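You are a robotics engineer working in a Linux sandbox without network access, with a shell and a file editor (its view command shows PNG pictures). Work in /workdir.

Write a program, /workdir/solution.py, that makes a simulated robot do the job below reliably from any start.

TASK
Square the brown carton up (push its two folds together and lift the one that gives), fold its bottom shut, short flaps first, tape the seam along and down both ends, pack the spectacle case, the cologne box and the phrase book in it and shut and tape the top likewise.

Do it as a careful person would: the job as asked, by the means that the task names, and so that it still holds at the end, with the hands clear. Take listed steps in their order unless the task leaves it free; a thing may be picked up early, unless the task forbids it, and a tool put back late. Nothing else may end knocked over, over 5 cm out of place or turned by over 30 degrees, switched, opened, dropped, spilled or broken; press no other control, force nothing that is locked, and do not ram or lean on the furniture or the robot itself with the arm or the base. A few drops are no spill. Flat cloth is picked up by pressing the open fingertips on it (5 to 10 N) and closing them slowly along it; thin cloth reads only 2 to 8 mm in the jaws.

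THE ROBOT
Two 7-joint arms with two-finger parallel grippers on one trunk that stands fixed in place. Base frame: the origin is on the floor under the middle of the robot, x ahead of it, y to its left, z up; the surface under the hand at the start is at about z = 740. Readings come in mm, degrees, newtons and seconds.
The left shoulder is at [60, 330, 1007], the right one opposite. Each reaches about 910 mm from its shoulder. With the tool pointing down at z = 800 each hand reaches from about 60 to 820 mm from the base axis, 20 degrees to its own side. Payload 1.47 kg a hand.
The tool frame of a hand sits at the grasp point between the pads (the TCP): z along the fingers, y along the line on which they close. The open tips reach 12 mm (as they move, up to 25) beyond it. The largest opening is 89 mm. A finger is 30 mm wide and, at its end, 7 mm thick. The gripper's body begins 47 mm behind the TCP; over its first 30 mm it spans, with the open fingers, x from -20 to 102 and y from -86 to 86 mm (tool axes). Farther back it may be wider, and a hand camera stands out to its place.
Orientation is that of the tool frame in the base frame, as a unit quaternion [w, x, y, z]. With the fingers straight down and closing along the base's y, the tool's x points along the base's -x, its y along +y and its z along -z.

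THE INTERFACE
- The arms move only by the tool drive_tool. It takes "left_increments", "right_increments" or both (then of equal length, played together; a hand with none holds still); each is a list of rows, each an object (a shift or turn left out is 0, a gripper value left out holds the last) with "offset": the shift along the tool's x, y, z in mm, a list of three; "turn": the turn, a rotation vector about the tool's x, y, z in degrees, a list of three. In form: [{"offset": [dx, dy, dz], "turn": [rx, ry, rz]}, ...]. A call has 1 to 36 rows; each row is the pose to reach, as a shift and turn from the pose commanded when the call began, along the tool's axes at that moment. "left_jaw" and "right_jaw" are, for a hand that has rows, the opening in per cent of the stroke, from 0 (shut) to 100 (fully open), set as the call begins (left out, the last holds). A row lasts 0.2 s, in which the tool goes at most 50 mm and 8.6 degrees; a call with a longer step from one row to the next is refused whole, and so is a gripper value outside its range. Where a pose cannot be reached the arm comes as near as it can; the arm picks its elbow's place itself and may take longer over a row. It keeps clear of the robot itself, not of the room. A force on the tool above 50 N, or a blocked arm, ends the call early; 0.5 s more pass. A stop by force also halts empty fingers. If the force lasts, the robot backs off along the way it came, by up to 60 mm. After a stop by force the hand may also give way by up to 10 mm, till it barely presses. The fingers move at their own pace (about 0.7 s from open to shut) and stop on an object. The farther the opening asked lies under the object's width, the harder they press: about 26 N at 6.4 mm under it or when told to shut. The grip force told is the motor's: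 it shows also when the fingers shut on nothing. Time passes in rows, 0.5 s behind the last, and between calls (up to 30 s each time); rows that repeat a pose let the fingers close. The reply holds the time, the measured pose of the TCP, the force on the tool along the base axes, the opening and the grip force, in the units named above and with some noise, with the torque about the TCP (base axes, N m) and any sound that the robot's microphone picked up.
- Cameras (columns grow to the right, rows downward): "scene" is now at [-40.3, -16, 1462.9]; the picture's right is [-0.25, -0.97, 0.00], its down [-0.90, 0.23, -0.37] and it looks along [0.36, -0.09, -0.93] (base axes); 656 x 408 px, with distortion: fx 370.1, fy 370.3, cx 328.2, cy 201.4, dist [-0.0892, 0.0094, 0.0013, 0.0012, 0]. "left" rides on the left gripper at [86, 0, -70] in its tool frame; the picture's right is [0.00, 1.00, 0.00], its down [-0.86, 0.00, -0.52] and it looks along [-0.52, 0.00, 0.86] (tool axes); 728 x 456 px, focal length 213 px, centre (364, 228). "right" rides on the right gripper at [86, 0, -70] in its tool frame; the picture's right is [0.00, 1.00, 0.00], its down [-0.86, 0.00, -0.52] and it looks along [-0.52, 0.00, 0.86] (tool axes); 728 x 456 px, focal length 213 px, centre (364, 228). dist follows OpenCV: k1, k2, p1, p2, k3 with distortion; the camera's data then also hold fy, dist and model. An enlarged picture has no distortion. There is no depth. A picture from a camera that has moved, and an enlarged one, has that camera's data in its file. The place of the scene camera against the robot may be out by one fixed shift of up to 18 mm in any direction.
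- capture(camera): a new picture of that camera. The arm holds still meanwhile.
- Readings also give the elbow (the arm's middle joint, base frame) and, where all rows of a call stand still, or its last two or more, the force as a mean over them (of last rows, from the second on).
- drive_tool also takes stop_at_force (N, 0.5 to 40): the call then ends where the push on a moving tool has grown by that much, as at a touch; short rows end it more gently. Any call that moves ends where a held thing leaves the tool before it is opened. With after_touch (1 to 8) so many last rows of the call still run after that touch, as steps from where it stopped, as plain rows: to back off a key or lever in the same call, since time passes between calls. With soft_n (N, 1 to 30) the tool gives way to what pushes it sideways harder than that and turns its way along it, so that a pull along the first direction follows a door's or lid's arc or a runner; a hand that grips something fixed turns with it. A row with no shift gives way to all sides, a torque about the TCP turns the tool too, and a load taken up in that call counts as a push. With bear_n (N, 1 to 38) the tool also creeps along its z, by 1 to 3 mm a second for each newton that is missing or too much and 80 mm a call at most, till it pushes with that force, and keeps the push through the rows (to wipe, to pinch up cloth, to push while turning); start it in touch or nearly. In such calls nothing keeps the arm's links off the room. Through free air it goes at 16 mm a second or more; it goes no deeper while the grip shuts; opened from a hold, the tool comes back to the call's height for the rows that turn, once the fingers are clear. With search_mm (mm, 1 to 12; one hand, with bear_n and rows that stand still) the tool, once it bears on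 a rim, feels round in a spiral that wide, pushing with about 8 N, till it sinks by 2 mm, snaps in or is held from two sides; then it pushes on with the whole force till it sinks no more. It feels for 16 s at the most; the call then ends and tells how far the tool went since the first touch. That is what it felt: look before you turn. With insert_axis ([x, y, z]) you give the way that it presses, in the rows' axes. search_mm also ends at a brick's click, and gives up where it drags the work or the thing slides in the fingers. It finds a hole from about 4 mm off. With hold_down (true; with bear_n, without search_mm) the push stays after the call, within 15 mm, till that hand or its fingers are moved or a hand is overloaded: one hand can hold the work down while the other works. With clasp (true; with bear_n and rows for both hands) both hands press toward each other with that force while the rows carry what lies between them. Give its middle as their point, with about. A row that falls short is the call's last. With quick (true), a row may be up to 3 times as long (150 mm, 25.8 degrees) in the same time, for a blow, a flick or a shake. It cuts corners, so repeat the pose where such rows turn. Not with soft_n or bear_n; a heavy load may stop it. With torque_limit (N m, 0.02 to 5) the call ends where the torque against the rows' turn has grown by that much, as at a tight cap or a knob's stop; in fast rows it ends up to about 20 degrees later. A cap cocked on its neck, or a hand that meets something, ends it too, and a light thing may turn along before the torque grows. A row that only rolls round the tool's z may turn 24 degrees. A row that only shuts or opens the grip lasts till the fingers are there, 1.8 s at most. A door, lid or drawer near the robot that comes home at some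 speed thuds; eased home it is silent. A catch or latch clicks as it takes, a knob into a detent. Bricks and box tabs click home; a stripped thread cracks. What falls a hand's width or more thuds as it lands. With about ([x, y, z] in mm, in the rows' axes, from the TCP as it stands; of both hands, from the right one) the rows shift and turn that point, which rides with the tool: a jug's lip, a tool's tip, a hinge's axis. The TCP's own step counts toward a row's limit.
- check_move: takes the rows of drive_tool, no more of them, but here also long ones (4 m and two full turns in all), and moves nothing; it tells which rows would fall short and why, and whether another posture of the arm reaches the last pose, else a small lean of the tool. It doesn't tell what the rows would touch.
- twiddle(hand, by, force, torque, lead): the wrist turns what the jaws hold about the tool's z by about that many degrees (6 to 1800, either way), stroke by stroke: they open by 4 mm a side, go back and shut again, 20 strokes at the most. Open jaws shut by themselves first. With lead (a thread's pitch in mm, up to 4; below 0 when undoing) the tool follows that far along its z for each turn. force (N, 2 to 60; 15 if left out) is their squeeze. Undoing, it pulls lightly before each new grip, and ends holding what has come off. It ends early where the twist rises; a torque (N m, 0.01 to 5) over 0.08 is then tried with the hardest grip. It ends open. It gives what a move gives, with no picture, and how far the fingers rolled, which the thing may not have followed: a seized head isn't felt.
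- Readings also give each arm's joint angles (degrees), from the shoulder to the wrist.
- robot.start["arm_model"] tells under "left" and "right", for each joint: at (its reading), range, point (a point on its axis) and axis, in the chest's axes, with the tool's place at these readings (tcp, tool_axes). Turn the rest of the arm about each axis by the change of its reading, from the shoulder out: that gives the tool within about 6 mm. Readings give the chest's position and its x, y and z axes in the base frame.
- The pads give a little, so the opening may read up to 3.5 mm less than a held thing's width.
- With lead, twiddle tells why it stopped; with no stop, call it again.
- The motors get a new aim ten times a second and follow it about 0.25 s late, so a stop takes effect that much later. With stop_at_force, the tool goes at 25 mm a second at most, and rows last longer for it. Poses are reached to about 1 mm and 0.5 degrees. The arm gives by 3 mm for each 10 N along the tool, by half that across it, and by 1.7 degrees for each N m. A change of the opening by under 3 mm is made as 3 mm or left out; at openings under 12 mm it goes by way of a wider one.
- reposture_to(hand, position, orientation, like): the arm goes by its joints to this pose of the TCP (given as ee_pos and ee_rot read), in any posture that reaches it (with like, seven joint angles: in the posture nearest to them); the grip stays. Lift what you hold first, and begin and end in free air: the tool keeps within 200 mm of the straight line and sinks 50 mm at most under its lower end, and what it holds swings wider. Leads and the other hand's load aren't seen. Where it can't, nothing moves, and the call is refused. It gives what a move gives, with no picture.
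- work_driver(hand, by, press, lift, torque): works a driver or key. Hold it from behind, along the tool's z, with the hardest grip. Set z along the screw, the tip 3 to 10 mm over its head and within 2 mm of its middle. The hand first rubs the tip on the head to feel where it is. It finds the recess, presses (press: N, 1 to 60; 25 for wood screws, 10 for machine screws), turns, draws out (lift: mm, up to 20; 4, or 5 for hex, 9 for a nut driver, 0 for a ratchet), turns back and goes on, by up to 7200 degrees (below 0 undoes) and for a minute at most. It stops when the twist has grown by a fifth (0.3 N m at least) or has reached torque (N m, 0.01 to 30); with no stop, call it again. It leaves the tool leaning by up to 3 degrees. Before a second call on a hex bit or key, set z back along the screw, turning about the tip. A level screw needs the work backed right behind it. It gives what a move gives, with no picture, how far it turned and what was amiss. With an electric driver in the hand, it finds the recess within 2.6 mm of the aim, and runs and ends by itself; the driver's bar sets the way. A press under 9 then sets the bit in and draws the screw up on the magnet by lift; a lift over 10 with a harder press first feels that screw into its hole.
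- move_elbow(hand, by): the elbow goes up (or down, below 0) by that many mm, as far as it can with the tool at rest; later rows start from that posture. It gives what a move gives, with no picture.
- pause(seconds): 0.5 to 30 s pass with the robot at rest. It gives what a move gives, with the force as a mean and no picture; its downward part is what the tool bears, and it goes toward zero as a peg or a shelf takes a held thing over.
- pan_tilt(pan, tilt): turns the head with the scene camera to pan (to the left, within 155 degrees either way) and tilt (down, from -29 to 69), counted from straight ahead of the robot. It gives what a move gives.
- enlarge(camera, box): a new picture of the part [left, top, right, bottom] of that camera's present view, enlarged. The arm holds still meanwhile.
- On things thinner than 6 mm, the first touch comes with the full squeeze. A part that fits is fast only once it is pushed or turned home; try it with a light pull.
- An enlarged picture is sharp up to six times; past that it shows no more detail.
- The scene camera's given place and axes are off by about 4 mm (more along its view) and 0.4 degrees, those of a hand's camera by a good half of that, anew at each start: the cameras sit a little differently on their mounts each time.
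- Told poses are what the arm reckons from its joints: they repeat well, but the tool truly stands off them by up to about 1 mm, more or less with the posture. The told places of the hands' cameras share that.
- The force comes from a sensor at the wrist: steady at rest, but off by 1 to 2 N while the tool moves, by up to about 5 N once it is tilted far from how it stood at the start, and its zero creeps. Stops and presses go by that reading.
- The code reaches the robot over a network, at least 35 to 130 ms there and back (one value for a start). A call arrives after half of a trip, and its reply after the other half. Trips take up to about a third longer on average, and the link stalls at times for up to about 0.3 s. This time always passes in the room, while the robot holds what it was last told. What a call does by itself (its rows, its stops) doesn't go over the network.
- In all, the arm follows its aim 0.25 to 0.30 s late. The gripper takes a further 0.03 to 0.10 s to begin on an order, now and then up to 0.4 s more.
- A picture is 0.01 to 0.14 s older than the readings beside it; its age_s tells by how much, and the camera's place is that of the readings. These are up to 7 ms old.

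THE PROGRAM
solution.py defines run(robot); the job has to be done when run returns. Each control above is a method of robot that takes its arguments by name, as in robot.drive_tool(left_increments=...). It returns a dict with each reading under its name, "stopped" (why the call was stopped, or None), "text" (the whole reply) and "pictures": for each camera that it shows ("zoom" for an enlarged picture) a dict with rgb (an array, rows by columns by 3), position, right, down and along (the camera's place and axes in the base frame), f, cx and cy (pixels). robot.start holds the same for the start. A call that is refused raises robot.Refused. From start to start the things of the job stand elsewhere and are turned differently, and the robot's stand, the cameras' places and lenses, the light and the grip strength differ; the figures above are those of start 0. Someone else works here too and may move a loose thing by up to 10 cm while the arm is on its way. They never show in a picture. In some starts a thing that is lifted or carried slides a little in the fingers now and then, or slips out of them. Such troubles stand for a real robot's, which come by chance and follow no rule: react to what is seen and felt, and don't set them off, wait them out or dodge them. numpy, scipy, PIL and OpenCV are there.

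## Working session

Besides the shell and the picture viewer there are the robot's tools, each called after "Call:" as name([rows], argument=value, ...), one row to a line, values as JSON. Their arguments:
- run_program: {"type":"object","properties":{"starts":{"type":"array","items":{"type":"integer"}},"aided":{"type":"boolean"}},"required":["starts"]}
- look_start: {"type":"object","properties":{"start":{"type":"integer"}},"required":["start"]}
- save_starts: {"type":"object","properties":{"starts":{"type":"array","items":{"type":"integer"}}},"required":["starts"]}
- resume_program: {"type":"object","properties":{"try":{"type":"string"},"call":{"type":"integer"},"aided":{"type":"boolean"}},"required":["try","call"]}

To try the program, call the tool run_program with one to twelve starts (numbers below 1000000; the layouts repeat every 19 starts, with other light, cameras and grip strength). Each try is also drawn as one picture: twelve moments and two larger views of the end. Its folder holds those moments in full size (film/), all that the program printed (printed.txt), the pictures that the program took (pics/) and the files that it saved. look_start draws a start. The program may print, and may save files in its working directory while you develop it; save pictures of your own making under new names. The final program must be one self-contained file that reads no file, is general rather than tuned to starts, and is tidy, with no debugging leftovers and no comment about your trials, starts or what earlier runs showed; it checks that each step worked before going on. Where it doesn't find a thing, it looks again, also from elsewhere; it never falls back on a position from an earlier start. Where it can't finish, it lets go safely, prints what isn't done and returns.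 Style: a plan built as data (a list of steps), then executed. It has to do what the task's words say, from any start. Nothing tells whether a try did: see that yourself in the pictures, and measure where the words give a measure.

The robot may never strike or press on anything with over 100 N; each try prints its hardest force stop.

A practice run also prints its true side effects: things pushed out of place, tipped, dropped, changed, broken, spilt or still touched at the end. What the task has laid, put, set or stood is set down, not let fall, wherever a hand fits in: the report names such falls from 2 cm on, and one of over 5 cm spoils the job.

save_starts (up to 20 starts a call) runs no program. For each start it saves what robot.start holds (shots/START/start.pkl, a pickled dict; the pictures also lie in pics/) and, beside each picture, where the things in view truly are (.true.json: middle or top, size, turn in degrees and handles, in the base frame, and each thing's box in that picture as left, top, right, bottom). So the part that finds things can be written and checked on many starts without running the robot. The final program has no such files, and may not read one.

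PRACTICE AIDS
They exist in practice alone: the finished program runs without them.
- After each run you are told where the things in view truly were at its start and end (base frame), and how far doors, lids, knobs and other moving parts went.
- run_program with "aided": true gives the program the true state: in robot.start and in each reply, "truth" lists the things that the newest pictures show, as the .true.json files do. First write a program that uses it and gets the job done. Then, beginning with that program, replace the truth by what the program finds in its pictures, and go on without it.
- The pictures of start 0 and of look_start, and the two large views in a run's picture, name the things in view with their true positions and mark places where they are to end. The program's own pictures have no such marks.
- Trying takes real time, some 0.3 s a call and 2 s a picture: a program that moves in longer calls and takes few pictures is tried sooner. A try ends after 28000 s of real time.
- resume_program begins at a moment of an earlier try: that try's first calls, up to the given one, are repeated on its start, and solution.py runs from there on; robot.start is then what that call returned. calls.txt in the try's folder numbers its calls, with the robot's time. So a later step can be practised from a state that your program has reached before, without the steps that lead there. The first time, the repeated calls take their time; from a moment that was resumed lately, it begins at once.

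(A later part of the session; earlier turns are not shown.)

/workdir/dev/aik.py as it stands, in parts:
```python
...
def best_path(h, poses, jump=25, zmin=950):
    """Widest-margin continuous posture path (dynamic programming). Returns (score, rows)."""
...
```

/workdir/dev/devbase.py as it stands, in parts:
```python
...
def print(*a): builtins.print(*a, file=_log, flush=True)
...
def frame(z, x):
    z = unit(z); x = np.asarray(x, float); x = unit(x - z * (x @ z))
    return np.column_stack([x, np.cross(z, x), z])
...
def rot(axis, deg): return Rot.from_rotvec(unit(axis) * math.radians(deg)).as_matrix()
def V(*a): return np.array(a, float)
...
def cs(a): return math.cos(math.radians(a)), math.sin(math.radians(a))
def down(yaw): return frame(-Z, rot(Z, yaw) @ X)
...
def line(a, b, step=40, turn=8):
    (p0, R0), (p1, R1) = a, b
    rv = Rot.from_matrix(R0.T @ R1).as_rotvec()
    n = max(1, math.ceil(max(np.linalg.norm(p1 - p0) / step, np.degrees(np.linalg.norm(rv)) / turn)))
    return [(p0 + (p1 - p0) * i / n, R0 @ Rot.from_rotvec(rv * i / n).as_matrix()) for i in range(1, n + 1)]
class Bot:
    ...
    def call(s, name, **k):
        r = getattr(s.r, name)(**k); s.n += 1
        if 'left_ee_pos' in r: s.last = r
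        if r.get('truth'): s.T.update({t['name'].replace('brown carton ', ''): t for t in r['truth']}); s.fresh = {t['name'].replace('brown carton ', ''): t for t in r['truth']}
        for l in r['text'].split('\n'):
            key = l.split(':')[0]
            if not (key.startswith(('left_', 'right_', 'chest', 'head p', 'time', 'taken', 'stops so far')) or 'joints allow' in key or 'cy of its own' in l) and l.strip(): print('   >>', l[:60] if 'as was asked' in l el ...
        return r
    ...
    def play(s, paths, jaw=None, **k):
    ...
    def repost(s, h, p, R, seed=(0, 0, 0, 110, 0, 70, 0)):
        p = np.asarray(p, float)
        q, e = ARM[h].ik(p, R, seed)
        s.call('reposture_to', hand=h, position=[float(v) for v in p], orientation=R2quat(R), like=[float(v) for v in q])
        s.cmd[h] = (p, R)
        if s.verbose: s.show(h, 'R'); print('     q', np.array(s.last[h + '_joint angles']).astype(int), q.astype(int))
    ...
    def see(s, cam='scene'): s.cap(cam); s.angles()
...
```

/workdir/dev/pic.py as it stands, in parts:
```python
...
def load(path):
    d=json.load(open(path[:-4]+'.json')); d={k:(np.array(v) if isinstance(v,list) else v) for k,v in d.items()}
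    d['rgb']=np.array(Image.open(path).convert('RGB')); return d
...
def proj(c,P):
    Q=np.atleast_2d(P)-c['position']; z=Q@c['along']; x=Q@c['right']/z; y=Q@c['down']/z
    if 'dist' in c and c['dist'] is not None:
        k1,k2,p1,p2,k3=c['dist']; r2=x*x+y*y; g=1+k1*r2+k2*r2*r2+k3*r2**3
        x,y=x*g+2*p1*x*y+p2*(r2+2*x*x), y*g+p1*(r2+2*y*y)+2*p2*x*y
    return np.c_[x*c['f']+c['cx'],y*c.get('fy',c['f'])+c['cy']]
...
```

```bash
cd /workdir && cat dev/aik.py dev/gunlib.py dev/r dev/pic.py dev/topview.py
```

```text
LIM = np.array([[-175, 175], [-116, 118], [-175, 175], [-3, 181], [-175, 175], [-95, 178], [-175, 175.]])
def postures(h, p, R, step=4):
    """All joint solutions (deg), with elbow and wrist places, sampled over joint 7."""
    sg = 1 if h == 'left' else -1; S = V(60, 330 * sg, 1007)
    q7 = np.tile(np.radians(np.arange(-172, 173, step)), 2); br = np.repeat([1, -1], len(q7) // 2)
    c, s = np.cos(sg * q7)[:, None], np.sin(sg * q7)[:, None]
    x6 = -c * R[:, 0] - s * R[:, 1]; y6 = s * R[:, 0] - c * R[:, 1]; z6 = R[:, 2]
    W = p + 76 * x6 - 247 * z6; d = np.linalg.norm(W - S, axis=1); w = (W - S) / d[:, None]
    Lu, Lf, pu, pf = math.hypot(52.5, 293), math.hypot(77.5, 342.5), math.atan2(52.5, 293), math.atan2(-77.5, 342.5)
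    cb = (d * d - Lu * Lu - Lf * Lf) / (2 * Lu * Lf); ok = np.abs(cb) < 1
    q4 = pu - pf + np.arccos(np.clip(cb, -1, 1))
    pw = np.arctan2(Lu * math.sin(pu) + Lf * np.sin(pf + q4), Lu * math.cos(pu) + Lf * np.cos(pf + q4))
    wa = (w * y6).sum(1); m1 = y6 - wa[:, None] * w; nm = np.linalg.norm(m1, axis=1) + 1e-9; m1 /= nm[:, None]
    cc = -wa / nm / np.tan(q4 - pw); ok &= np.abs(cc) < 1; cc = np.clip(cc, -1, 1)
    n = cc[:, None] * m1 + (br * np.sqrt(1 - cc * cc))[:, None] * np.cross(w, m1)
    at = lambda a: np.cos(a - pw)[:, None] * w + np.sin(a - pw)[:, None] * n
    z3, x3, y3, z4, x4 = at(0), at(math.pi / 2), np.cross(w, n), at(q4), at(q4 + math.pi / 2)
    E = S + Lu * at(pu)
    q5 = sg * np.arctan2((y6 * x4).sum(1), (y6 * y3).sum(1)); q6 = np.arctan2(-(x6 * z4).sum(1), z4 @ z6)
    out = []
    for f in (1, -1):
        q2 = f * np.arccos(np.clip(z3[:, 2], -1, 1)); q1 = -sg * np.arctan2(f * z3[:, 1], f * z3[:, 0]); q3 = -sg * np.arctan2(f * y3[:, 2], -f * x3[:, 2])
        Q = np.degrees(np.column_stack([q1, q2, q3, q4, q5, q6, q7]))
        good = ok & (Q > LIM[:, 0]).all(1) & (Q < LIM[:, 1]).all(1)
        out.append(np.hstack([Q, E, W])[good])
    return np.vstack(out)
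def margin(Q): return np.minimum(Q[:, :7] - LIM[:, 0], LIM[:, 1] - Q[:, :7]).min(1)
def best_path(h, poses, jump=25, zmin=950):
    """Widest-margin continuous posture path (dynamic programming). Returns (score, rows)."""
    L = []
    for p, R in poses:
        Q = postures(h, p, R); 
        if len(Q): Q = Q[(Q[:, 9] > zmin)]
        if not len(Q): return -1, None
        sc = np.minimum(np.minimum(margin(Q), 30), (Q[:, 9] - zmin) / 6)
        if L:
            D = np.abs(Q[:, None, :7] - L[-1][0][None, :, :7]); ok = D.max(2) < jump
            M = np.where(ok, L[-1][1][None] - 0.002 * D.sum(2), -99); k = M.argmax(1); sc = np.minimum(sc, M.max(1))
        else: k = None
        L.append((Q, sc, k))
    i = (L[-1][1] + 1e-4 * L[-1][0][:, 9]).argmax(); score = L[-1][1][i]; rows = []
    for Q, sc, k in L[::-1]:
        rows.append(Q[i]); i = k[i] if k is not None else 0
    return score, np.array(rows[::-1])
def gun_on_table(t):
    Rg = rot(Z, t['yaw']); c = np.array(t['centre']); p = c - Rg @ V(-141.5, 50.2, 0); p[2] = 768.5
    return p, Rg
def grip_in_gun(tilt, u=-197, w=3):
    c, s = cs(tilt)
    return V(u, 33.8, w), frame(V(s, 0, -c), V(c, 0, s))
def comp(a, b): return a[0] + a[1] @ b[0], a[1] @ b[1]
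def inv(a): return -a[1].T @ a[0], a[1].T
def gun_R(way, beta):
    u = -cs(beta)[0] * Z - cs(beta)[1] * way; v = -cs(beta)[0] * way + cs(beta)[1] * Z
    return np.column_stack([u, v, np.cross(u, v)])
#!/bin/bash
# r [cols w sel...] : log + sheet of newest run
cd /workdir; d=$(ls -d runs/* | tail -1); n=$(basename $d | cut -d_ -f1); date +%T; echo $d
f=$(find $d -name log.txt | head -1); cat $f | cut -c1-220
rm -f /tmp/s.png; [ $# -gt 0 ] && python3 2>/dev/null dev/pic.py $((10#$n)) "$@" >/dev/null
true
import json, numpy as np, cv2
from PIL import Image
def load(path):
    d=json.load(open(path[:-4]+'.json')); d={k:(np.array(v) if isinstance(v,list) else v) for k,v in d.items()}
    d['rgb']=np.array(Image.open(path).convert('RGB')); return d
def ray(c,uv):
    uv=np.atleast_2d(np.asarray(uv,float)); fy=c.get('fy',c['f'])
    if 'dist' in c and c['dist'] is not None:
        K=np.array([[c['f'],0,c['cx']],[0,fy,c['cy']],[0,0,1.]])
        xy=cv2.undistortPoints(uv[:,None,:],K,np.asarray(c['dist'],float))[:,0]
    else: xy=(uv-[c['cx'],c['cy']])/[c['f'],fy]
    return xy[:,:1]*c['right']+xy[:,1:]*c['down']+c['along']
def onz(c,uv,z):
    d=ray(c,uv); return c['position']+d*((z-c['position'][2])/d[:,2:])
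def proj(c,P):
    Q=np.atleast_2d(P)-c['position']; z=Q@c['along']; x=Q@c['right']/z; y=Q@c['down']/z
    if 'dist' in c and c['dist'] is not None:
        k1,k2,p1,p2,k3=c['dist']; r2=x*x+y*y; g=1+k1*r2+k2*r2*r2+k3*r2**3
        x,y=x*g+2*p1*x*y+p2*(r2+2*x*x), y*g+p1*(r2+2*y*y)+2*p2*x*y
    return np.c_[x*c['f']+c['cx'],y*c.get('fy',c['f'])+c['cy']]
def tri(obs):
    A=np.zeros((3,3)); b=np.zeros(3)
    for c,uv in obs:
        d=ray(c,uv)[0]; d/=np.linalg.norm(d); M=np.eye(3)-np.outer(d,d); A+=M; b+=M@c['position']
    return np.linalg.solve(A,b)
def sheet(paths,out,cols=3,w=600):
    ims=[]
    for p in paths:
        im=np.array(Image.open(p).convert('RGB')); im=cv2.resize(im,(w,int(w*456/728)),interpolation=cv2.INTER_AREA)
        cv2.putText(im,p.split('/')[-1][:-4],(4,14),0,0.5,(255,255,0),1); ims.append(im)
    while len(ims)%cols: ims.append(ims[0]*0)
    Image.fromarray(np.vstack([np.hstack(ims[i:i+cols]) for i in range(0,len(ims),cols)])).save(out)
if __name__=='__main__':
    import sys,glob
    run=sys.argv[1]; run=glob.glob(f'/workdir/runs/{int(run):03d}_*')[0]
    cols=int(sys.argv[2]); w=int(sys.argv[3])
    ps=sorted(glob.glob(run+'/pics/*.png'))
    sel=sys.argv[4:]
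    def ok(p):
        n=p.split('/')[-1]; k=int(n.split('_')[0])
        if not sel: return k>0
        kinds=[s for s in sel if s.isalpha()]; rs=[s for s in sel if not s.isalpha()]
        if kinds and not any(s in n for s in kinds): return False
        if not rs: return k>0
        return any((int(s.split('-')[0])<=k<=int(s.split('-')[-1])) for s in rs)
    ps=[p for p in ps if ok(p)]; print(len(ps),[p.split('/')[-1][:-4] for p in ps])
    sheet(ps,'/tmp/s.png',cols,w)
import sys,json,numpy as np,cv2
sys.path.insert(0,'/workdir/dev')
from pic import *
def top(c,z=740,x=(100,1000),y=(-900,600),s=3.):
    xs=np.arange(x[1],x[0],-s); ys=np.arange(y[1],y[0],-s)
    P=np.stack(np.broadcast_arrays(xs[:,None],ys[None,:],z*1.),-1)
    uv=proj(c,P.reshape(-1,3)).reshape(*P.shape[:2],2).astype(np.float32)
    return cv2.remap(c['rgb'],uv[...,0],uv[...,1],cv2.INTER_LINEAR)
if __name__=='__main__':
    ims=[]
    for k in range(19):
        c=load(f'/workdir/shots/{k}/pics/000_scene.png'); im=top(c,s=3.4)
        im=np.clip(im*(110/np.percentile(im,80)),0,255).astype(np.uint8).copy()
        px=lambda p:(int((600-p[1])/3.4),int((1000-p[0])/3.4))
        T={}
        for cam in('scene','left','right'):
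            T.update({t['name']:t for t in json.load(open(f'/workdir/shots/{k}/pics/000_{cam}.true.json'))['things']})
        for n,t in T.items():
            if 'size' in t and 'centre' in t and n!='brown carton':
                a=np.radians(t['yaw']); R=np.array([[np.cos(a),-np.sin(a)],[np.sin(a),np.cos(a)]])
                P=np.array([[1,1],[1,-1],[-1,-1],[-1,1]])*t['size'][:2]/2@R.T+t['centre'][:2]
                cv2.polylines(im,[np.array([px(p) for p in P])],True,(0,255,255),1)
        for xx in (200,400,600,800):
            for yy in range(-800,601,200): cv2.circle(im,px((xx,yy)),1,(255,255,0) if yy else (255,0,0),-1)
        cv2.putText(im,str(k),(4,14),0,.5,(255,255,0),1); ims.append(im)
    ims.append(ims[0]*0)
    Image.fromarray(np.vstack([np.hstack(ims[i:i+4]) for i in range(0,20,4)])).save('/tmp/s.png')
```

```bash
cd /workdir && for f in sq_exp e6 e7 e8 e9 e10 e11 e12; do echo "#### $f"; if [ $f = sq_exp ]; then sed -n '/^def run/,$p' dev/$f.py; else cat dev/$f.py; fi; done
```

```text
#### sq_exp
def run(robot):
    b = Bot(robot)
    O = V(0, 0, 0)
    b.play({h: [b.cmd[h]] * 6 for h in b.cmd}, clasp=True, bear_n=6)
    for h in b.cmd: b.cmd[h] = (b.meas(h)[0] - b.F(h) * .35, down(90 if h == 'left' else -90))
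    yc = -144.
    def pose(phi, psi):
        th = phi + psi
        out = 3 * cs(th / 2)[0] + 2 * cs(th / 2)[1]
        L = V(390, yc + 210 * cs(phi)[0] + out, 744 + 210 * cs(phi)[1]); Rr = V(390, yc - 140 * cs(psi)[0] - out, 744 + 140 * cs(psi)[1])
        res = {}
        for h, P, a, sg in (('left', L, psi, 1), ('right', Rr, phi, -1)):
            lean = max(0, a - 60)
            R = rot(X, -sg * lean) @ down(90 * sg)
            dep = min(12, P[2] - 743)
            res[h] = (P + R[:, 0] * 13 - R[:, 2] * (23 - dep), R)
        return res
    cur = [V(9., 1.)]
    def to(phi, psi, n=10):
        ps = [pose(*(cur[0] + (V(phi, psi) - cur[0]) * (i + 1) / n)) for i in range(n)]
        b.play({h: [p[h] for p in ps] for h in b.cmd}); cur[0] = V(phi, psi); print('to', phi + psi); b.see()
    to(25, 8); to(45, 45); to(55, 55); to(50, 50, 4); to(45, 45, 4); to(40, 40, 4); to(65, 65); to(60, 60, 4); to(55, 55, 4); to(50, 50, 4); to(75, 75); to(65, 65, 5); to(55, 55, 5); to(50, 50, 4); to(45, 45, 4); to(40, 40, 4)
    b.play({'left': line(b.cmd['left'], (b.cmd['left'][0] + V(0, 100, 60), down(90)), 10), 'right': line(b.cmd['right'], (b.cmd['right'][0] + V(0, -100, 100), down(-90)), 10)}); b.see()
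    b.call('pause', seconds=20); b.see()
#### e6
def clasp_pose(C, Rc, side, half, roll, gam=35, tip=22):
    e1 = Rc[:, 0]; out = side * e1; up = rot(e1, roll) @ Z
    c, s = cs(gam); R = frame(-(c * out + s * up), up)
    return C + half * out - R @ V(15, 0, tip), R
SIDE = {'left': 1, 'right': -1}
def run(robot):
    b = Bot(robot); b.see()
    t = b.T['brown carton']; e1 = rot(Z, t['yaw'] + 180) @ X; Rc = np.column_stack([e1, Z, np.cross(e1, Z)])
    C = V(*t['centre'][:2], 808) - 19 * e1
    for h, s in SIDE.items():
        p, R = clasp_pose(C, Rc, s, 135, -45)
        sc, Q = best_path(h, [(p + k * Z, R) for k in range(300, -1, -50)] + [clasp_pose(C + 90 * Z, Rc, s, 105, r) for r in range(-45, 46, 5)])
        print(sc, Q[0, :7].astype(int), Q[-1, :7].astype(int))
        b.by(h, 170 * Z); b.repost(h, p + 300 * Z, R, seed=Q[0, :7])
    both = lambda C, half, roll: {h: clasp_pose(C, Rc, s, half, roll) for h, s in SIDE.items()}
    def to(P, step=20, **k): b.play({h: line(b.cmd[h], P[h], step, 6) for h in P}, **k)
    to(both(C, 135, -45), jaw={'left': 65, 'right': 65}); b.see(); 
    for half in (115, 110, 106, 103):
        to(both(C, half, -45), step=3); b.see()
    C2 = C + 90 * Z
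    to(both(C2, 103, -45), step=10); b.see()
    P = [both(C2, 103, r) for r in np.arange(-40, 46, 5)]
    b.play({h: [p[h] for p in P] for h in SIDE}); b.see(); print(b.last['left_joint angles'], b.last['right_joint angles'])
    to(both(V(*C[:2], 864), 103, 45), step=10)
    to(both(V(*C[:2], 850), 103, 45), step=1.5, stop_at_force=3); b.see()
    C3 = V(*C[:2], (b.cmd['left'][0] + b.cmd['left'][1] @ V(15, 0, 22))[2])
    to(both(C3, 135, 45), step=3); b.see()
    to(both(C3 + 150 * Z, 150, 45)); b.see()
#### e7
SIDE = {'left': 1, 'right': -1}
def tip_on_flap(H, n, a, r, R):
    c, s = cs(a); d = c * Z + s * n; m = -c * n + s * Z
    P = H + r * d + m * (2 + 15 * abs(m @ R[:, 0]) + 7 * abs(m @ R[:, 1]))
    return P - 24.5 * R[:, 2], R
def run(robot):
    b = Bot(robot); b.verbose = False; C = V(396, -59, 859); e1 = rot(Z, 1) @ Y; e2 = np.cross(e1, Z)
    Rs = {h: rot(e2, -10 * s) @ frame(-Z, s * e1) for h, s in SIDE.items()}
    def sp(h, a, r=45): s = SIDE[h]; return tip_on_flap(C + s * 107 * e1 + 44 * Z, -s * e1, a, r, Rs[h])
    for h in SIDE:
        b.by(h, 200 * Z); p, R = sp(h, -20)
        sc, Q = best_path(h, [(p + k * Z, R) for k in range(200, -1, -50)])
        b.repost(h, p + 200 * Z, R, seed=(0, 0, 0, 110, 0, 70, 0))
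    def to(P, step=30, **k): b.play({h: line(b.cmd[h], P[h], step, 6) for h in P}, **k)
    to({h: sp(h, -20) for h in SIDE}, jaw={h: 0 for h in SIDE}); b.see(); b.verbose = True
    def arc(a0, a1): b.play({h: [sp(h, a) for a in np.linspace(a0, a1, int(abs(a1 - a0) / 8) + 2)] for h in SIDE}); b.see()
    arc(-20, 45); arc(45, 90); b.verbose = False; arc(90, -10); b.verbose = True
    arc(-10, 110); arc(110, 125); b.verbose = False; arc(125, 30)
    b.call('pause', seconds=10); b.see()
#### e8
SIDE = {'left': 1, 'right': -1}
def tip_on_flap(H, n, a, r, R):
    c, s = cs(a); d = c * Z + s * n; m = -c * n + s * Z
    P = H + r * d + m * (2 + 15 * abs(m @ R[:, 0]) + 7 * abs(m @ R[:, 1]))
    return P - 24.5 * R[:, 2], R
def run(robot):
    b = Bot(robot); b.verbose = False; C = V(395.5, -61, 859); e1 = rot(Z, 1) @ Y; e2 = np.cross(e1, Z)
    Rs = {h: rot(e2, -10 * s) @ frame(-Z, s * e1) for h, s in SIDE.items()}
    def sp(h, a, r=45): s = SIDE[h]; return tip_on_flap(C + s * 107 * e1 + 44 * Z, -s * e1, a, r, Rs[h])
    def to(P, step=30, **k): b.play({h: line(b.cmd[h], P[h], step, 6) for h in P}, **k)
    def arc(a0, a1, st=8, **k):
        b.verbose = a1 > a0; b.play({h: [sp(h, a) for a in np.linspace(a0, a1, int(abs(a1 - a0) / st) + 2)] for h in SIDE}, **k); b.see()
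    arc(30, 125); b.call('pause', seconds=20); b.show('left'); b.see(); arc(125, 40)
    for i in range(3): b.verbose = False; b.play({h: [sp(h, a) for a in list(range(40, 126, 8)) + list(range(125, 39, -8))] for h in SIDE}); b.see()
    arc(40, 125); arc(125, 140, 2, stop_at_force=8); arc(140, 155, 2, stop_at_force=8); arc(135, 40)
#### e9
SIDE = {'left': 1, 'right': -1}
def tip_on_flap(H, n, a, r, R):
    c, s = cs(a); d = c * Z + s * n; m = -c * n + s * Z
    P = H + r * d + m * 2
    return P - R @ V(15, -7 * np.sign(m @ R[:, 1]) * (a < 85), 24.5), R
def run(robot):
    b = Bot(robot); b.verbose = False; C = V(394, -61, 859); e1 = rot(Z, 1) @ Y; e2 = np.cross(e1, Z)
    Rs = {h: rot(e2, -35 * s) @ frame(-Z, s * e1) for h, s in SIDE.items()}
    def lp(h, a, r=50): s = SIDE[h]; return tip_on_flap(C - s * 72 * e2 + 48 * Z + 8 * s * e1, s * e2, a, r, Rs[h])
    def to(P, step=30, **k): b.play({h: line(b.cmd[h], P[h], step, 6) for h in P}, **k)
    def arc(a0, a1, st=6, **k):
        b.verbose = a1 > a0; b.play({h: [lp(h, a) for a in np.linspace(a0, a1, int(abs(a1 - a0) / st) + 2)] for h in SIDE}, **k); b.see()
    up = lambda P, d: {h: (p + d * Z, R) for h, (p, R) in P.items()}
    to(up(b.cmd, 80)); P = {h: lp(h, -25) for h in SIDE}; to(up(P, 80)); to(P); b.see()
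    arc(-20, 15); arc(15, 45); arc(45, 75); arc(75, 94); b.call('pause', seconds=10); b.show('left'); b.show('right'); arc(90, 30)
    to(up(b.cmd, 80))
    b.by('right', V(0, -250, 50))
    R = rot(e2, -25) @ frame(-Z, e1)
    def hp(z): return C + 70 * e1 + (50 + z) * Z - R @ V(15, 0, 22), R
    b.go('left', *hp(70), jaw=60); b.verbose = True
    for z in (30, 15, 5, 0, -3): b.go('left', *hp(z), step=5); b.see()
    b.cap('left')
#### e10
def run(robot):
    b = Bot(robot); b.verbose = False; C = V(395, -61, 911); e1 = rot(Z, -2) @ Y; e2 = np.cross(e1, Z)
    b.by('left', -6 * Z); b.see()
    G = gun_on_table(b.T['red tape gun']); g = grip_in_gun(45)
    p, R = comp(G, g)
    b.go('right', p + 200 * Z, R, jaw=70); b.go('right', p, step=15); b.jaw('right', 0, 5); b.verbose = b.tq = True
    b.by('right', 300 * Z, step=20)
    def at(s, z, beta): return comp((C + s * e1 + z * Z, gun_R(-e1, beta)), g)
    b.go('right', *at(-90, 80, 30), step=25, turn=5); b.see(); print(b.T['red tape gun'])
    b.go('right', *at(-35, 25, 30), step=25)
    b.go('right', *at(-35, 0, 30), step=2, stop_at_force=4); b.by('left', -6 * Z)
    b.by('right', -4 * Z); b.see()
    for i in range(3): b.by('right', -e1 * 20, step=4)
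    b.see(); b.zoom('scene', proj(b.cap('scene'), C)[0], 90); b.cap('left')
    print(b.last['right_joint angles'], list(b.fresh))
#### e11
def run(robot):
    b = Bot(robot); b.tq = True; b.verbose = False; C = V(397, -61, 909.5); e1 = rot(Z, -2) @ Y; e2 = np.cross(e1, Z); g = grip_in_gun(45)
    b.by('left', -7 * Z)
    def at(s, z, beta): return comp((C + s * e1 + z * Z, gun_R(-e1, beta)), g)
    def look():
        b.see(); b.zoom('scene', proj(b.cap('scene'), C - 100 * e1)[0], 70)
    def go(s, z, beta, step=3):
        b.go('right', *at(s, z, beta), step=step, turn=3)
        p, R = comp(b.meas('right'), inv(g)); d = p - C; print((s, z, beta), 'roller', np.round([d @ e1, d @ e2, d[2]], 1), 'F', b.F('right'), b.last['right_torque'][0], 'L', b.F('left'))
    go(-105, 9, 45); go(-112, 10, 62); go(-120, 4, 62); go(-121, -12, 62)
    for s in (-118, -115, -112, -109): go(s, -12, 62)
    for z in (-22, -32, -42, -52, -62, -72): go(-109, z, 62)
    look(); print(b.T['red tape gun'], comp(comp(b.meas('right'), inv(g)), (V(-141.5, 50.2, 0), np.eye(3)))[0])
    go(-125, -62, 62)
    for be in (50, 40, 30): go(-135 - (62 - be), -62, be)
    look()
    go(-260, 100, 40, 20); b.by('left', 30 * Z, step=3); b.by('left', 200 * Z)
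    b.go('right', *at(-300, -20, 40)); b.cap('right'); b.call('enlarge', camera='right', box=[200, 0, 728, 330])
#### e12
def run(robot):
    b = Bot(robot); b.verbose = False
    b.go('left', V(330, 160, 1150), down(90)); b.go('left', V(330, 160, 1150), down(0))
    c = b.cap('scene'); d = unit(V(330, -200, 1150) - c['position']); R = frame(unit(np.cross(d, c['right'])) * np.sign(-np.cross(d, c['right'])[2]), d)
    b.go('right', V(330, -200, 1150), R); print(b.last['right_ee_pos'], b.last['right_ee_rot'])
    for j in (0, 62, 72, 100):
        b.jaw('right', j, 5); print(b.last['right_width']); b.zoom('scene', proj(c, V(330, -200, 1150) - 45 * R[:, 2])[0], 100)
    b.go('right', V(400, -400, 1100), down(0))
    b.call('pan_tilt', pan=25, tilt=50); b.cap('scene'); b.cap('left')
    b.call('pan_tilt', pan=-50, tilt=50); b.cap('scene'); b.call('pan_tilt', pan=-15, tilt=55)
```

```bash
cd /workdir && python3 dev/topview.py; ls runs/024_start1 runs/024_start1/pics | head -40; cat shots/1/pics/000_scene.true.json | head -c 3500; nproc; free -g
```

```text
runs/024_start1:
calls.txt
film
film.png
log.txt
pics
printed.txt
solution.py

runs/024_start1/pics:
250_scene.json
250_scene.png
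253_zoom.json
253_zoom.png
255_zoom.json
255_zoom.png
257_zoom.json
257_zoom.png
259_zoom.json
259_zoom.png
262_scene.json
262_scene.png
263_left.json
263_left.png
265_scene.json
265_scene.png
{"time_s": 0.0, "things": [{"name": "brown carton", "centre": [390.0, -40.0, 742.0], "size": [210.0, 96.0, 4.0], "yaw": -90.0, "tilt": 0, "foot_top_z": [740.0, 743.0]}, {"name": "spectacle case", "centre": [370.0, 235.0, 757.0], "size": [150.0, 54.0, 34.0], "yaw": -2.0, "tilt": 0, "foot_top_z": [740.0, 774.0], "box": [213, 192, 252, 257]}, {"name": "brown carton inside", "top": [348.0, -40.0, 813.0], "size": [198.0, 128.0], "yaw": -90.0}, {"name": "cologne box", "centre": [584.0, 142.0, 758.0], "size": [56.0, 100.0, 36.0], "yaw": -100.0, "tilt": 0, "foot_top_z": [740.0, 776.0], "box": [271, 130, 305, 173]}, {"name": "phrase book", "centre": [579.0, 252.0, 753.0], "size": [58.0, 84.0, 26.0], "yaw": -113.0, "tilt": 0, "foot_top_z": [740.0, 766.0], "box": [224, 133, 264, 170]}, {"name": "brown carton back top flap", "centre": [474.0, -180.0, 751.0], "handles": [[501.0, -180.0, 751.0]], "moves": "turns", "axis": [0.0, 1.0, 0.0], "pivot": [438.0, -180.0, 751.0], "now": 0.0, "shut_open": [90.0, 0.0], "box": [377, 183, 467, 214]}, {"name": "brown carton back wall", "centre": [390.0, -180.0, 751.0], "moves": "turns", "axis": [-1.0, 0.0, 0.0], "pivot": [390.0, -285.0, 749.0], "now": 178.0, "shut_open": [90.0, 0.0], "box": [375, 208, 475, 254]}, {"name": "brown carton front top flap", "centre": [474.0, -40.0, 742.0], "handles": [[501.0, -40.0, 742.0]], "moves": "turns", "axis": [0.0, -1.0, 0.0], "pivot": [438.0, -40.0, 742.0], "now": 0.0, "shut_open": [90.0, 0.0], "box": [318, 181, 377, 209]}, {"name": "brown carton back bottom flap", "centre": [306.0, -180.0, 751.0], "handles": [[279.0, -214.0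, 751.0]], "moves": "turns", "axis": [0.0, -1.0, 0.0], "pivot": [342.0, -180.0, 751.0], "now": 0.0, "shut_open": [90.0, 0.0], "box": [376, 246, 477, 286]}, {"name": "brown carton left top flap", "centre": [470.0, -5.0, 748.0], "handles": [[497.0, -5.0, 748.0]], "moves": "turns", "axis": [0.0, 1.0, -0.03], "pivot": [434.0, -5.0, 748.0], "now": 0.0, "shut_open": [90.0, 0.0], "box": [315, 181, 375, 209]}, {"name": "brown carton left wall", "centre": [390.0, -5.0, 748.0], "moves": "turns", "axis": [-1.0, 0.0, 0.0], "pivot": [390.0, -75.0, 749.0], "now": 2.0, "shut_open": [90.0, 0.0], "box": [309, 206, 376, 245]}, {"name": "brown carton front bottom flap", "centre": [306.0, -40.0, 742.0], "handles": [[279.0, -6.0, 742.0]], "moves": "turns", "axis": [0.0, 1.0, 0.0], "pivot": [342.0, -40.0, 742.0], "now": 0.0, "shut_open": [90.0, 0.0], "box": [308, 248, 408, 282]}, {"name": "brown carton left bottom flap", "centre": [310.0, -5.0, 748.0], "handles": [[283.0, -27.0, 749.0]], "moves": "turns", "axis": [0.0, -1.0, 0.03], "pivot": [346.0, -5.0, 748.0], "now": 0.0, "shut_open": [90.0, 0.0], "box": [308, 241, 374, 276]}, {"name": "carton leaflet", "centre": [759.0, -110.0, 873.0], "size": [420.0, 193.0, 265.0], "yaw": -90.0, "tilt": 0, "foot_top_z": [740.0, 1005.0], "box": [309, 8, 487, 144]}, {"name": "red tape gun", "centre": [464.0, -446.0, 769.0], "size": [307.0, 125.0, 58.0], "yaw": 10.0, "tilt": 0, "foot_top_z": [740.0, 798.0], "handles": [[375.0, -479.0, 769.0]], "box": [502, 145, 581, 270]}, {"name": "grey paperback book", "centre": [730.0, 470.0, 1055.0], "size": [129.0, 198.0, 10.0], "yaw": -84.0, "tilt": 0, "foot_top_z": [1050.0, 1060.0], "box": [94, 25, 146, 31]}]}2
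               total        used        free      shared  buff/cache   available
Mem:               3           0           3           0           0           3
Swap:              0           0           0
```

View /tmp/s.png

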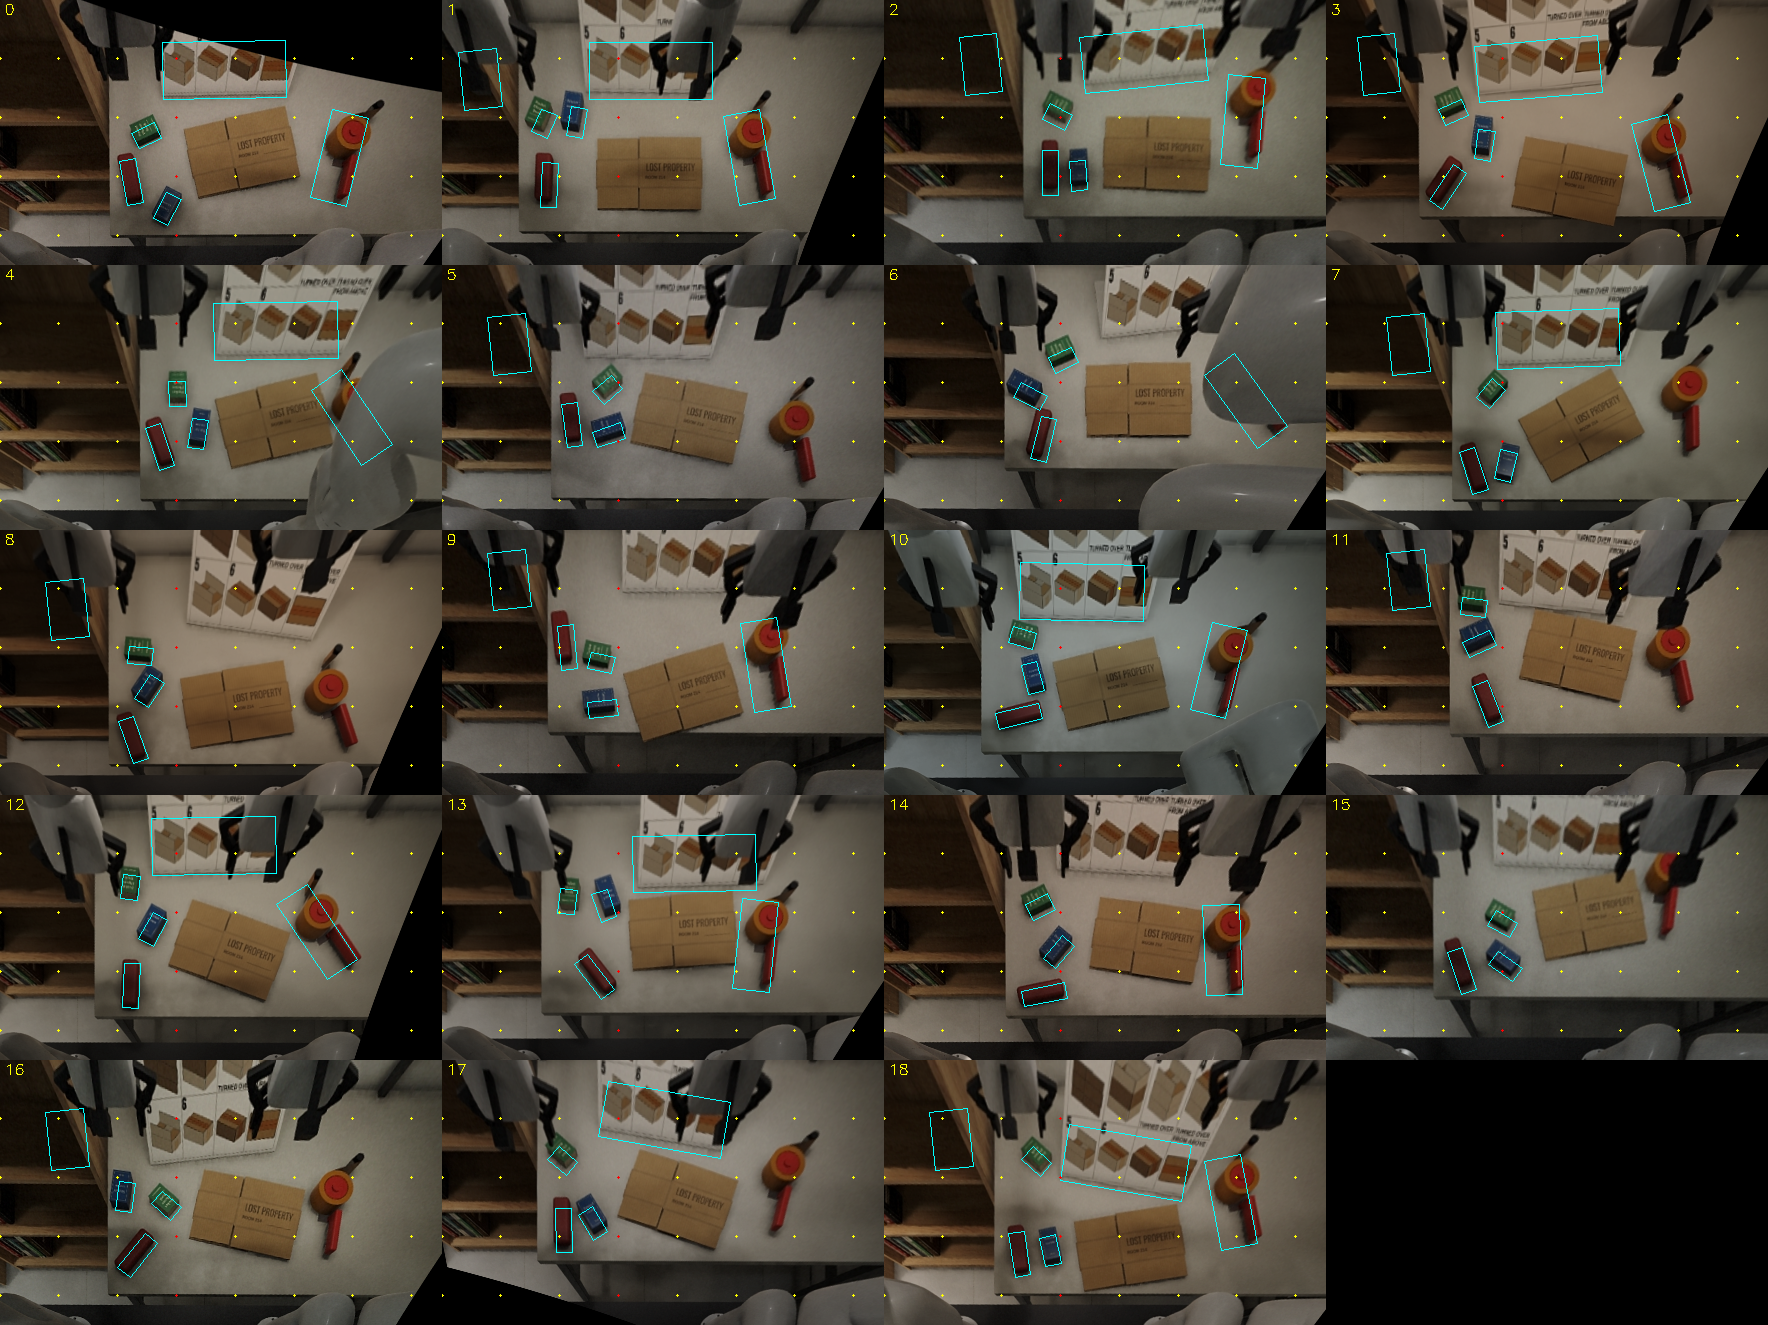

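```bash
cd /workdir && cat > /tmp/g.py <<'E'
import sys; sys.path.insert(0,'dev')
from pic import *
from scipy.spatial.transform import Rotation as Rot
q=[0.013,0.919,-0.193,-0.345]; R=Rot.from_quat([q[1],q[2],q[3],q[0]]).as_matrix(); p=np.array([329.8,-200.7,1151.2])
ims=[]
for k in (253,255,257,259):
    c=load(f'runs/024_start1/pics/{k}_zoom.png')
    ys=np.arange(-100,100,.45); zs=np.arange(-130,40,.45)
    P=p+ys[None,:,None]*R[:,1]+zs[:,None,None]*R[:,2]
    uv=proj(c,P.reshape(-1,3)).reshape(*P.shape[:2],2).astype(np.float32)
    im=cv2.remap(c['rgb'],uv[...,0],uv[...,1],cv2.INTER_LINEAR); im=np.clip(im*1.6,0,255).astype(np.uint8)
    for y in range(-80,81,20):
        u=int((y+100)/.45); cv2.line(im,(u,0),(u,im.shape[0]),(0,255,255),1); cv2.putText(im,str(y),(u+1,10),0,.35,(255,255,0),1)
    for z in range(-120,41,20):
        v=int((z+130)/.45); cv2.line(im,(0,v),(im.shape[1],v),(0,255,255),1); cv2.putText(im,str(z),(1,v-2),0,.35,(255,255,0),1)
    ims.append(im)
Image.fromarray(np.vstack([np.hstack(ims[:2]),np.hstack(ims[2:])])).resize((1500,1280)).save('/tmp/s.png')
E
python3 /tmp/g.py
```

```text
(no output)
```

View /tmp/s.png

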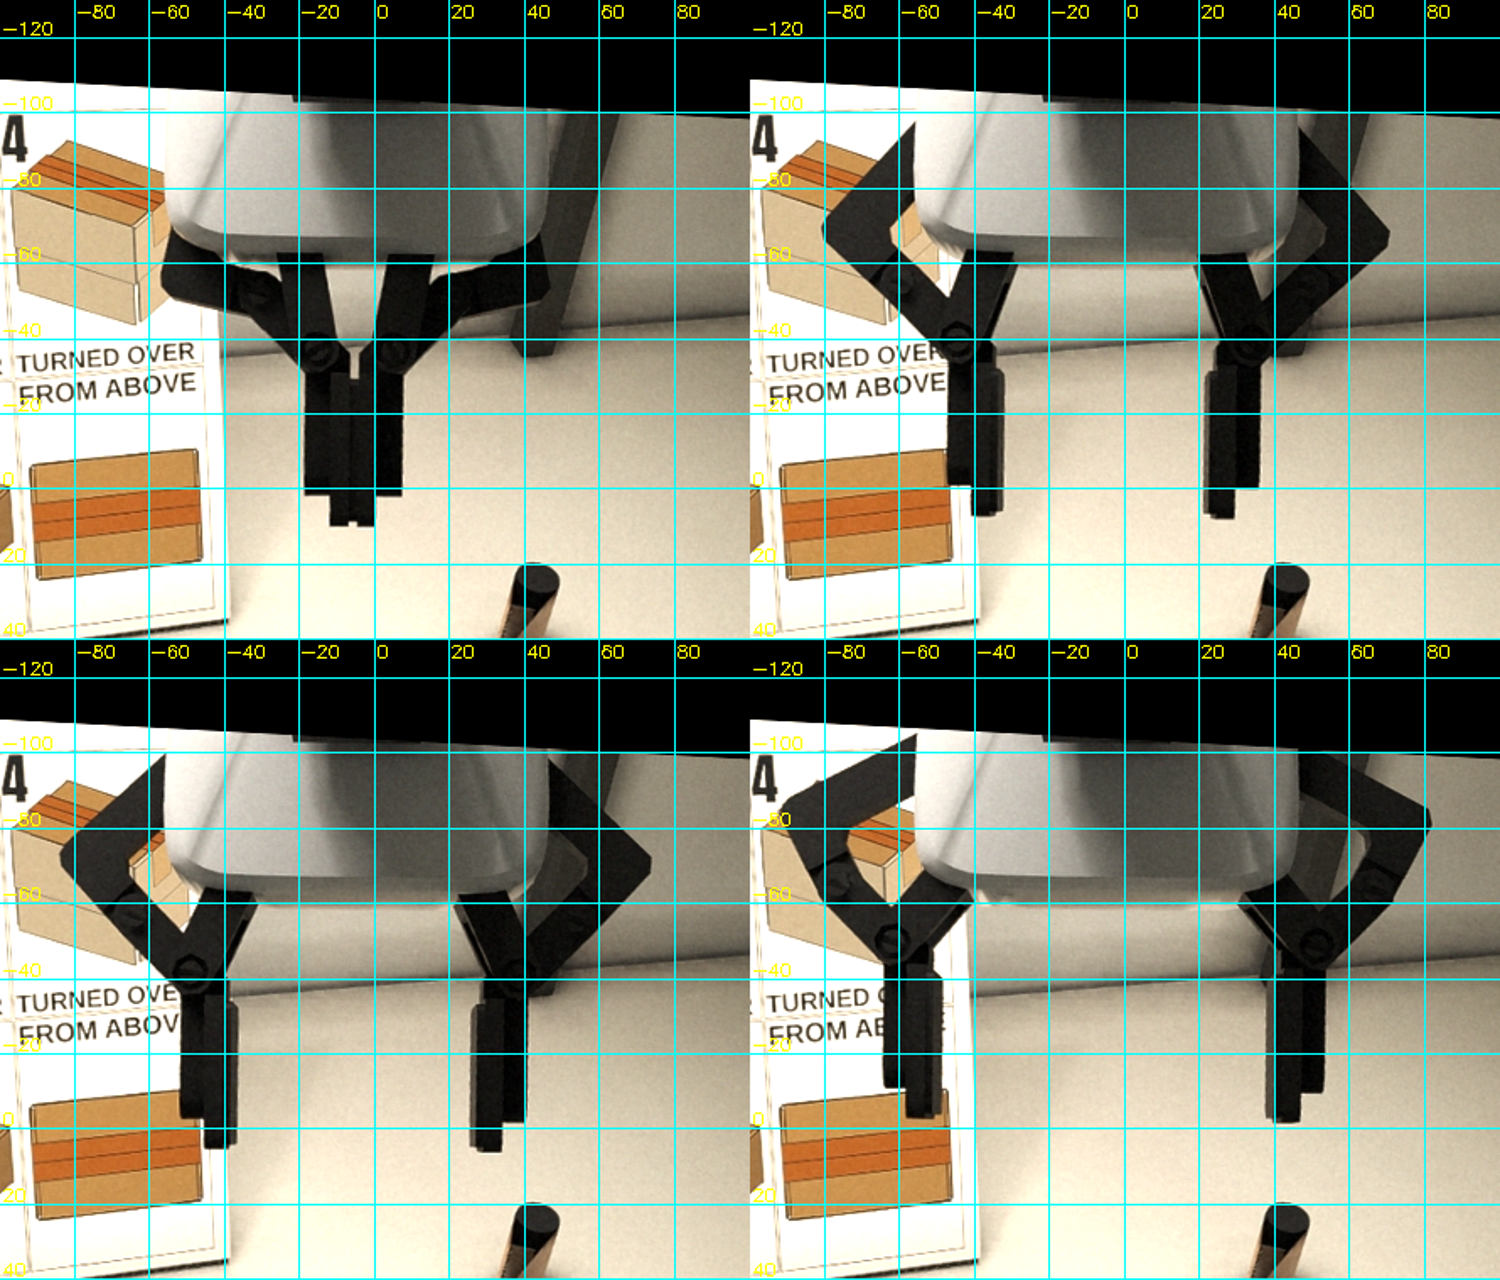

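```bash
cd /workdir
cat > dev/e13.py <<'E'
def clasp_pose(C, Rc, side, half, roll, gam=35, tip=22):
    e1 = Rc[:, 0]; out = side * e1; up = rot(e1, roll) @ Z
    c, s = cs(gam); R = frame(-(c * out + s * up), up)
    return C + half * out - R @ V(15, 0, tip), R
SIDE = {'left': 1, 'right': -1}
def run(robot):
    b = Bot(robot); b.verbose = False; b.call('pan_tilt', pan=-10, tilt=62); b.see()
    e1 = rot(Z, 1) @ Y; Rc = np.column_stack([e1, Z, np.cross(e1, Z)]); C = V(401.5, -49, 859)
    for h, s in SIDE.items():
        p, R = clasp_pose(C, Rc, s, 135, -45)
        sc, Q = best_path(h, [(p + k * Z, R) for k in range(250, -1, -50)] + [clasp_pose(C + 40 * Z, Rc, s, 105, r) for r in range(-45, 46, 5)])
        print(sc, Q[0, :7].astype(int), Q[-1, :7].astype(int))
        b.repost(h, p + 250 * Z, R, seed=Q[0, :7])
    both = lambda C, half, roll: {h: clasp_pose(C, Rc, s, half, roll) for h, s in SIDE.items()}
    def to(P, step=20, **k): b.play({h: line(b.cmd[h], P[h], step, 6) for h in P}, **k)
    def quarter(C, z1, end):
        to(both(C, 135, -45), jaw={'left': 65, 'right': 65}); b.verbose = True
        to(both(C, 103, -45), step=3); b.verbose = False
        C2 = V(*C[:2], 900); to(both(C2, 103, -45), step=10)
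        P = [both(C2, 103, r) for r in np.arange(-40, 46, 5)]
        b.play({h: [p[h] for p in P] for h in SIDE}); b.see()
        to(both(V(*end, z1 + 8), 103, 45), step=10); b.verbose = True
        to(both(V(*end, z1 - 8), 103, 45), step=1.5, stop_at_force=3); b.verbose = False
        C3 = V(*end, (b.cmd['left'][0] + b.cmd['left'][1] @ V(15, 0, 22))[2]); print(C3)
        to(both(C3, 135, 45), step=3); b.see(); return C3
    C3 = quarter(C, 814, (400, -120))
    P = [both(C3 + 10 * Z, 135, r) for r in np.arange(40, -46, -5)]
    b.play({h: [p[h] for p in P] for h in SIDE})
    C3 = quarter(V(400, -120, 814), 792, (400, -120))
    to(both(C3 + 250 * Z, 170, 45)); b.see()
    for h, s in SIDE.items(): b.repost(h, V(400, -120 + 200 * s, 1100), down(90 * s))
    b.see(); print(b.T['inside'])
E
cat dev/devbase.py dev/aik.py dev/e13.py > solution.py; tail -3 runs/024_start1/calls.txt
```

```text
217 375.8 s pan_tilt
218 375.9 s capture
219 377.4 s pan_tilt
```

Call:
resume_program(try="024_start1", call=219, aided=true)

```text
start 1: the program ran to its end; ended at 444 s after 28 calls; force stops 0; side effects: none; picture: runs/025_start1/film.png
truly, at the start (base frame, mm): brown carton middle [390.0, -40.0, 742.0], turned -90.0 degrees; spectacle case middle [370.0, 235.0, 757.0], turned -2.0 degrees; brown carton inside top [348.0, -40.0, 813.0], turned -90.0 degrees; cologne box middle [584.0, 142.0, 758.0], turned -100.0 degrees; phrase book middle [579.0, 252.0, 753.0], turned -113.0 degrees; brown carton back top flap middle [474.0, -180.0, 751.0], turned to 0.0 degrees (shut 90.0, open 0.0); brown carton back wall middle [390.0, -180.0, 751.0], turned to 178.0 degrees (shut 90.0, open 0.0); brown carton front top flap middle [474.0, -40.0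, 742.0], turned to 0.0 degrees (shut 90.0, open 0.0); brown carton back bottom flap middle [306.0, -180.0, 751.0], turned to 0.0 degrees (shut 90.0, open 0.0); brown carton left top flap middle [470.0, -5.0, 748.0], turned to 0.0 degrees (shut 90.0, open 0.0); brown carton left wall middle [390.0, -5.0, 748.0], turned to 2.0 degrees (shut 90.0, open 0.0); brown carton front bottom flap middle [306.0, -40.0, 742.0], turned to 0.0 degrees (shut 90.0, open 0.0); brown carton left bottom flap middle [310.0, -5.0, 748.0], turned to 0.0 degrees (shut 90.0, open 0.0); carton leaflet middle [759.0, -110.0, 873.0], turned -90.0 degrees; red tape gun middle [464.0, -446.0, 769.0], turned 10.0 degrees; grey paperback book middle [730.0, 470.0, 1055.0], turned -84.0 degrees
truly, at the end (base frame, mm): brown carton middle [475.0, -118.0, 790.0], turned -89.0 degrees; spectacle case middle [370.0, 235.0, 757.0], turned -2.0 degrees; cologne box middle [584.0, 142.0, 758.0], turned -100.0 degrees; phrase book middle [579.0, 252.0, 753.0], turned -113.0 degrees; brown carton right top flap middle [406.0, -227.0, 870.0], turned to 0.5 degrees (shut 90.0, open 0.0); brown carton left top flap middle [400.0, -14.0, 870.0], turned to 0.0 degrees (shut 90.0, open 0.0); brown carton back top flap middle [332.0, -123.0, 874.0], turned to 1.2 degrees (shut 90.0, open 0.0); brown carton front top flap middle [475.0, -118.0, 874.0], turned to 0.0 degrees (shut 90.0, open 0.0); brown carton right wall middle [406.0, -228.0, 790.0], turned to 89.5 degrees (shut 90.0, open 0.0); brown carton left wall middle [400.0, -14.0, 790.0], turned to 89.5 degrees (shut 90.0, open 0.0); red tape gun middle [470.0, -461.0, 769.0], turned 11.0 degrees; brown carton back wall middle [331.0, -123.0, 790.0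], turned to 90.5 degrees (shut 90.0, open 0.0); brown carton right bottom flap middle [405.0, -192.0, 746.0], turned to 89.9 degrees (shut 90.0, open 0.0); brown carton left bottom flap middle [401.0, -50.0, 746.0], turned to 89.9 degrees (shut 90.0, open 0.0); brown carton back bottom flap middle [367.0, -122.0, 742.0], turned to 90.2 degrees (shut 90.0, open 0.0); brown carton front bottom flap middle [439.0, -119.0, 742.0], turned to 90.3 degrees (shut 90.0, open 0.0)
truly, parts that move: brown carton back top flap turns from 90 (shut) to 0 (open) degrees: 0 at the start, 0 to 1.3 on the way, 1.2 at the end; brown carton back wall turns from 90 (shut) to 0 (open) degrees: 178 at the start, 90.5 to 178 on the way, 90.5 at the end; brown carton front top flap turns from 90 (shut) to 0 (open) degrees: 0 at the start, -0.1 to 0 on the way, 0 at the end; brown carton back bottom flap turns from 90 (shut) to 0 (open) degrees: 0 at the start, 0 to 90.3 on the way, 90.2 at the end; brown carton left top flap turns from 90 (shut) to 0 (open) degrees: 0 at the start, 0 to 0 on the way, 0 at the end; brown carton left wall turns from 90 (shut) to 0 (open) degrees: 2 at the start, 2 to 89.6 on the way, 89.5 at the end; brown carton front bottom flap turns from 90 (shut) to 0 (open) degrees: 0 at the start, 0 to 90.3 on the way, 90.3 at the end; brown carton left bottom flap turns from 90 (shut) to 0 (open) degrees: 0 at the start, 0 to 90 on the way, 89.9 at the end
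```

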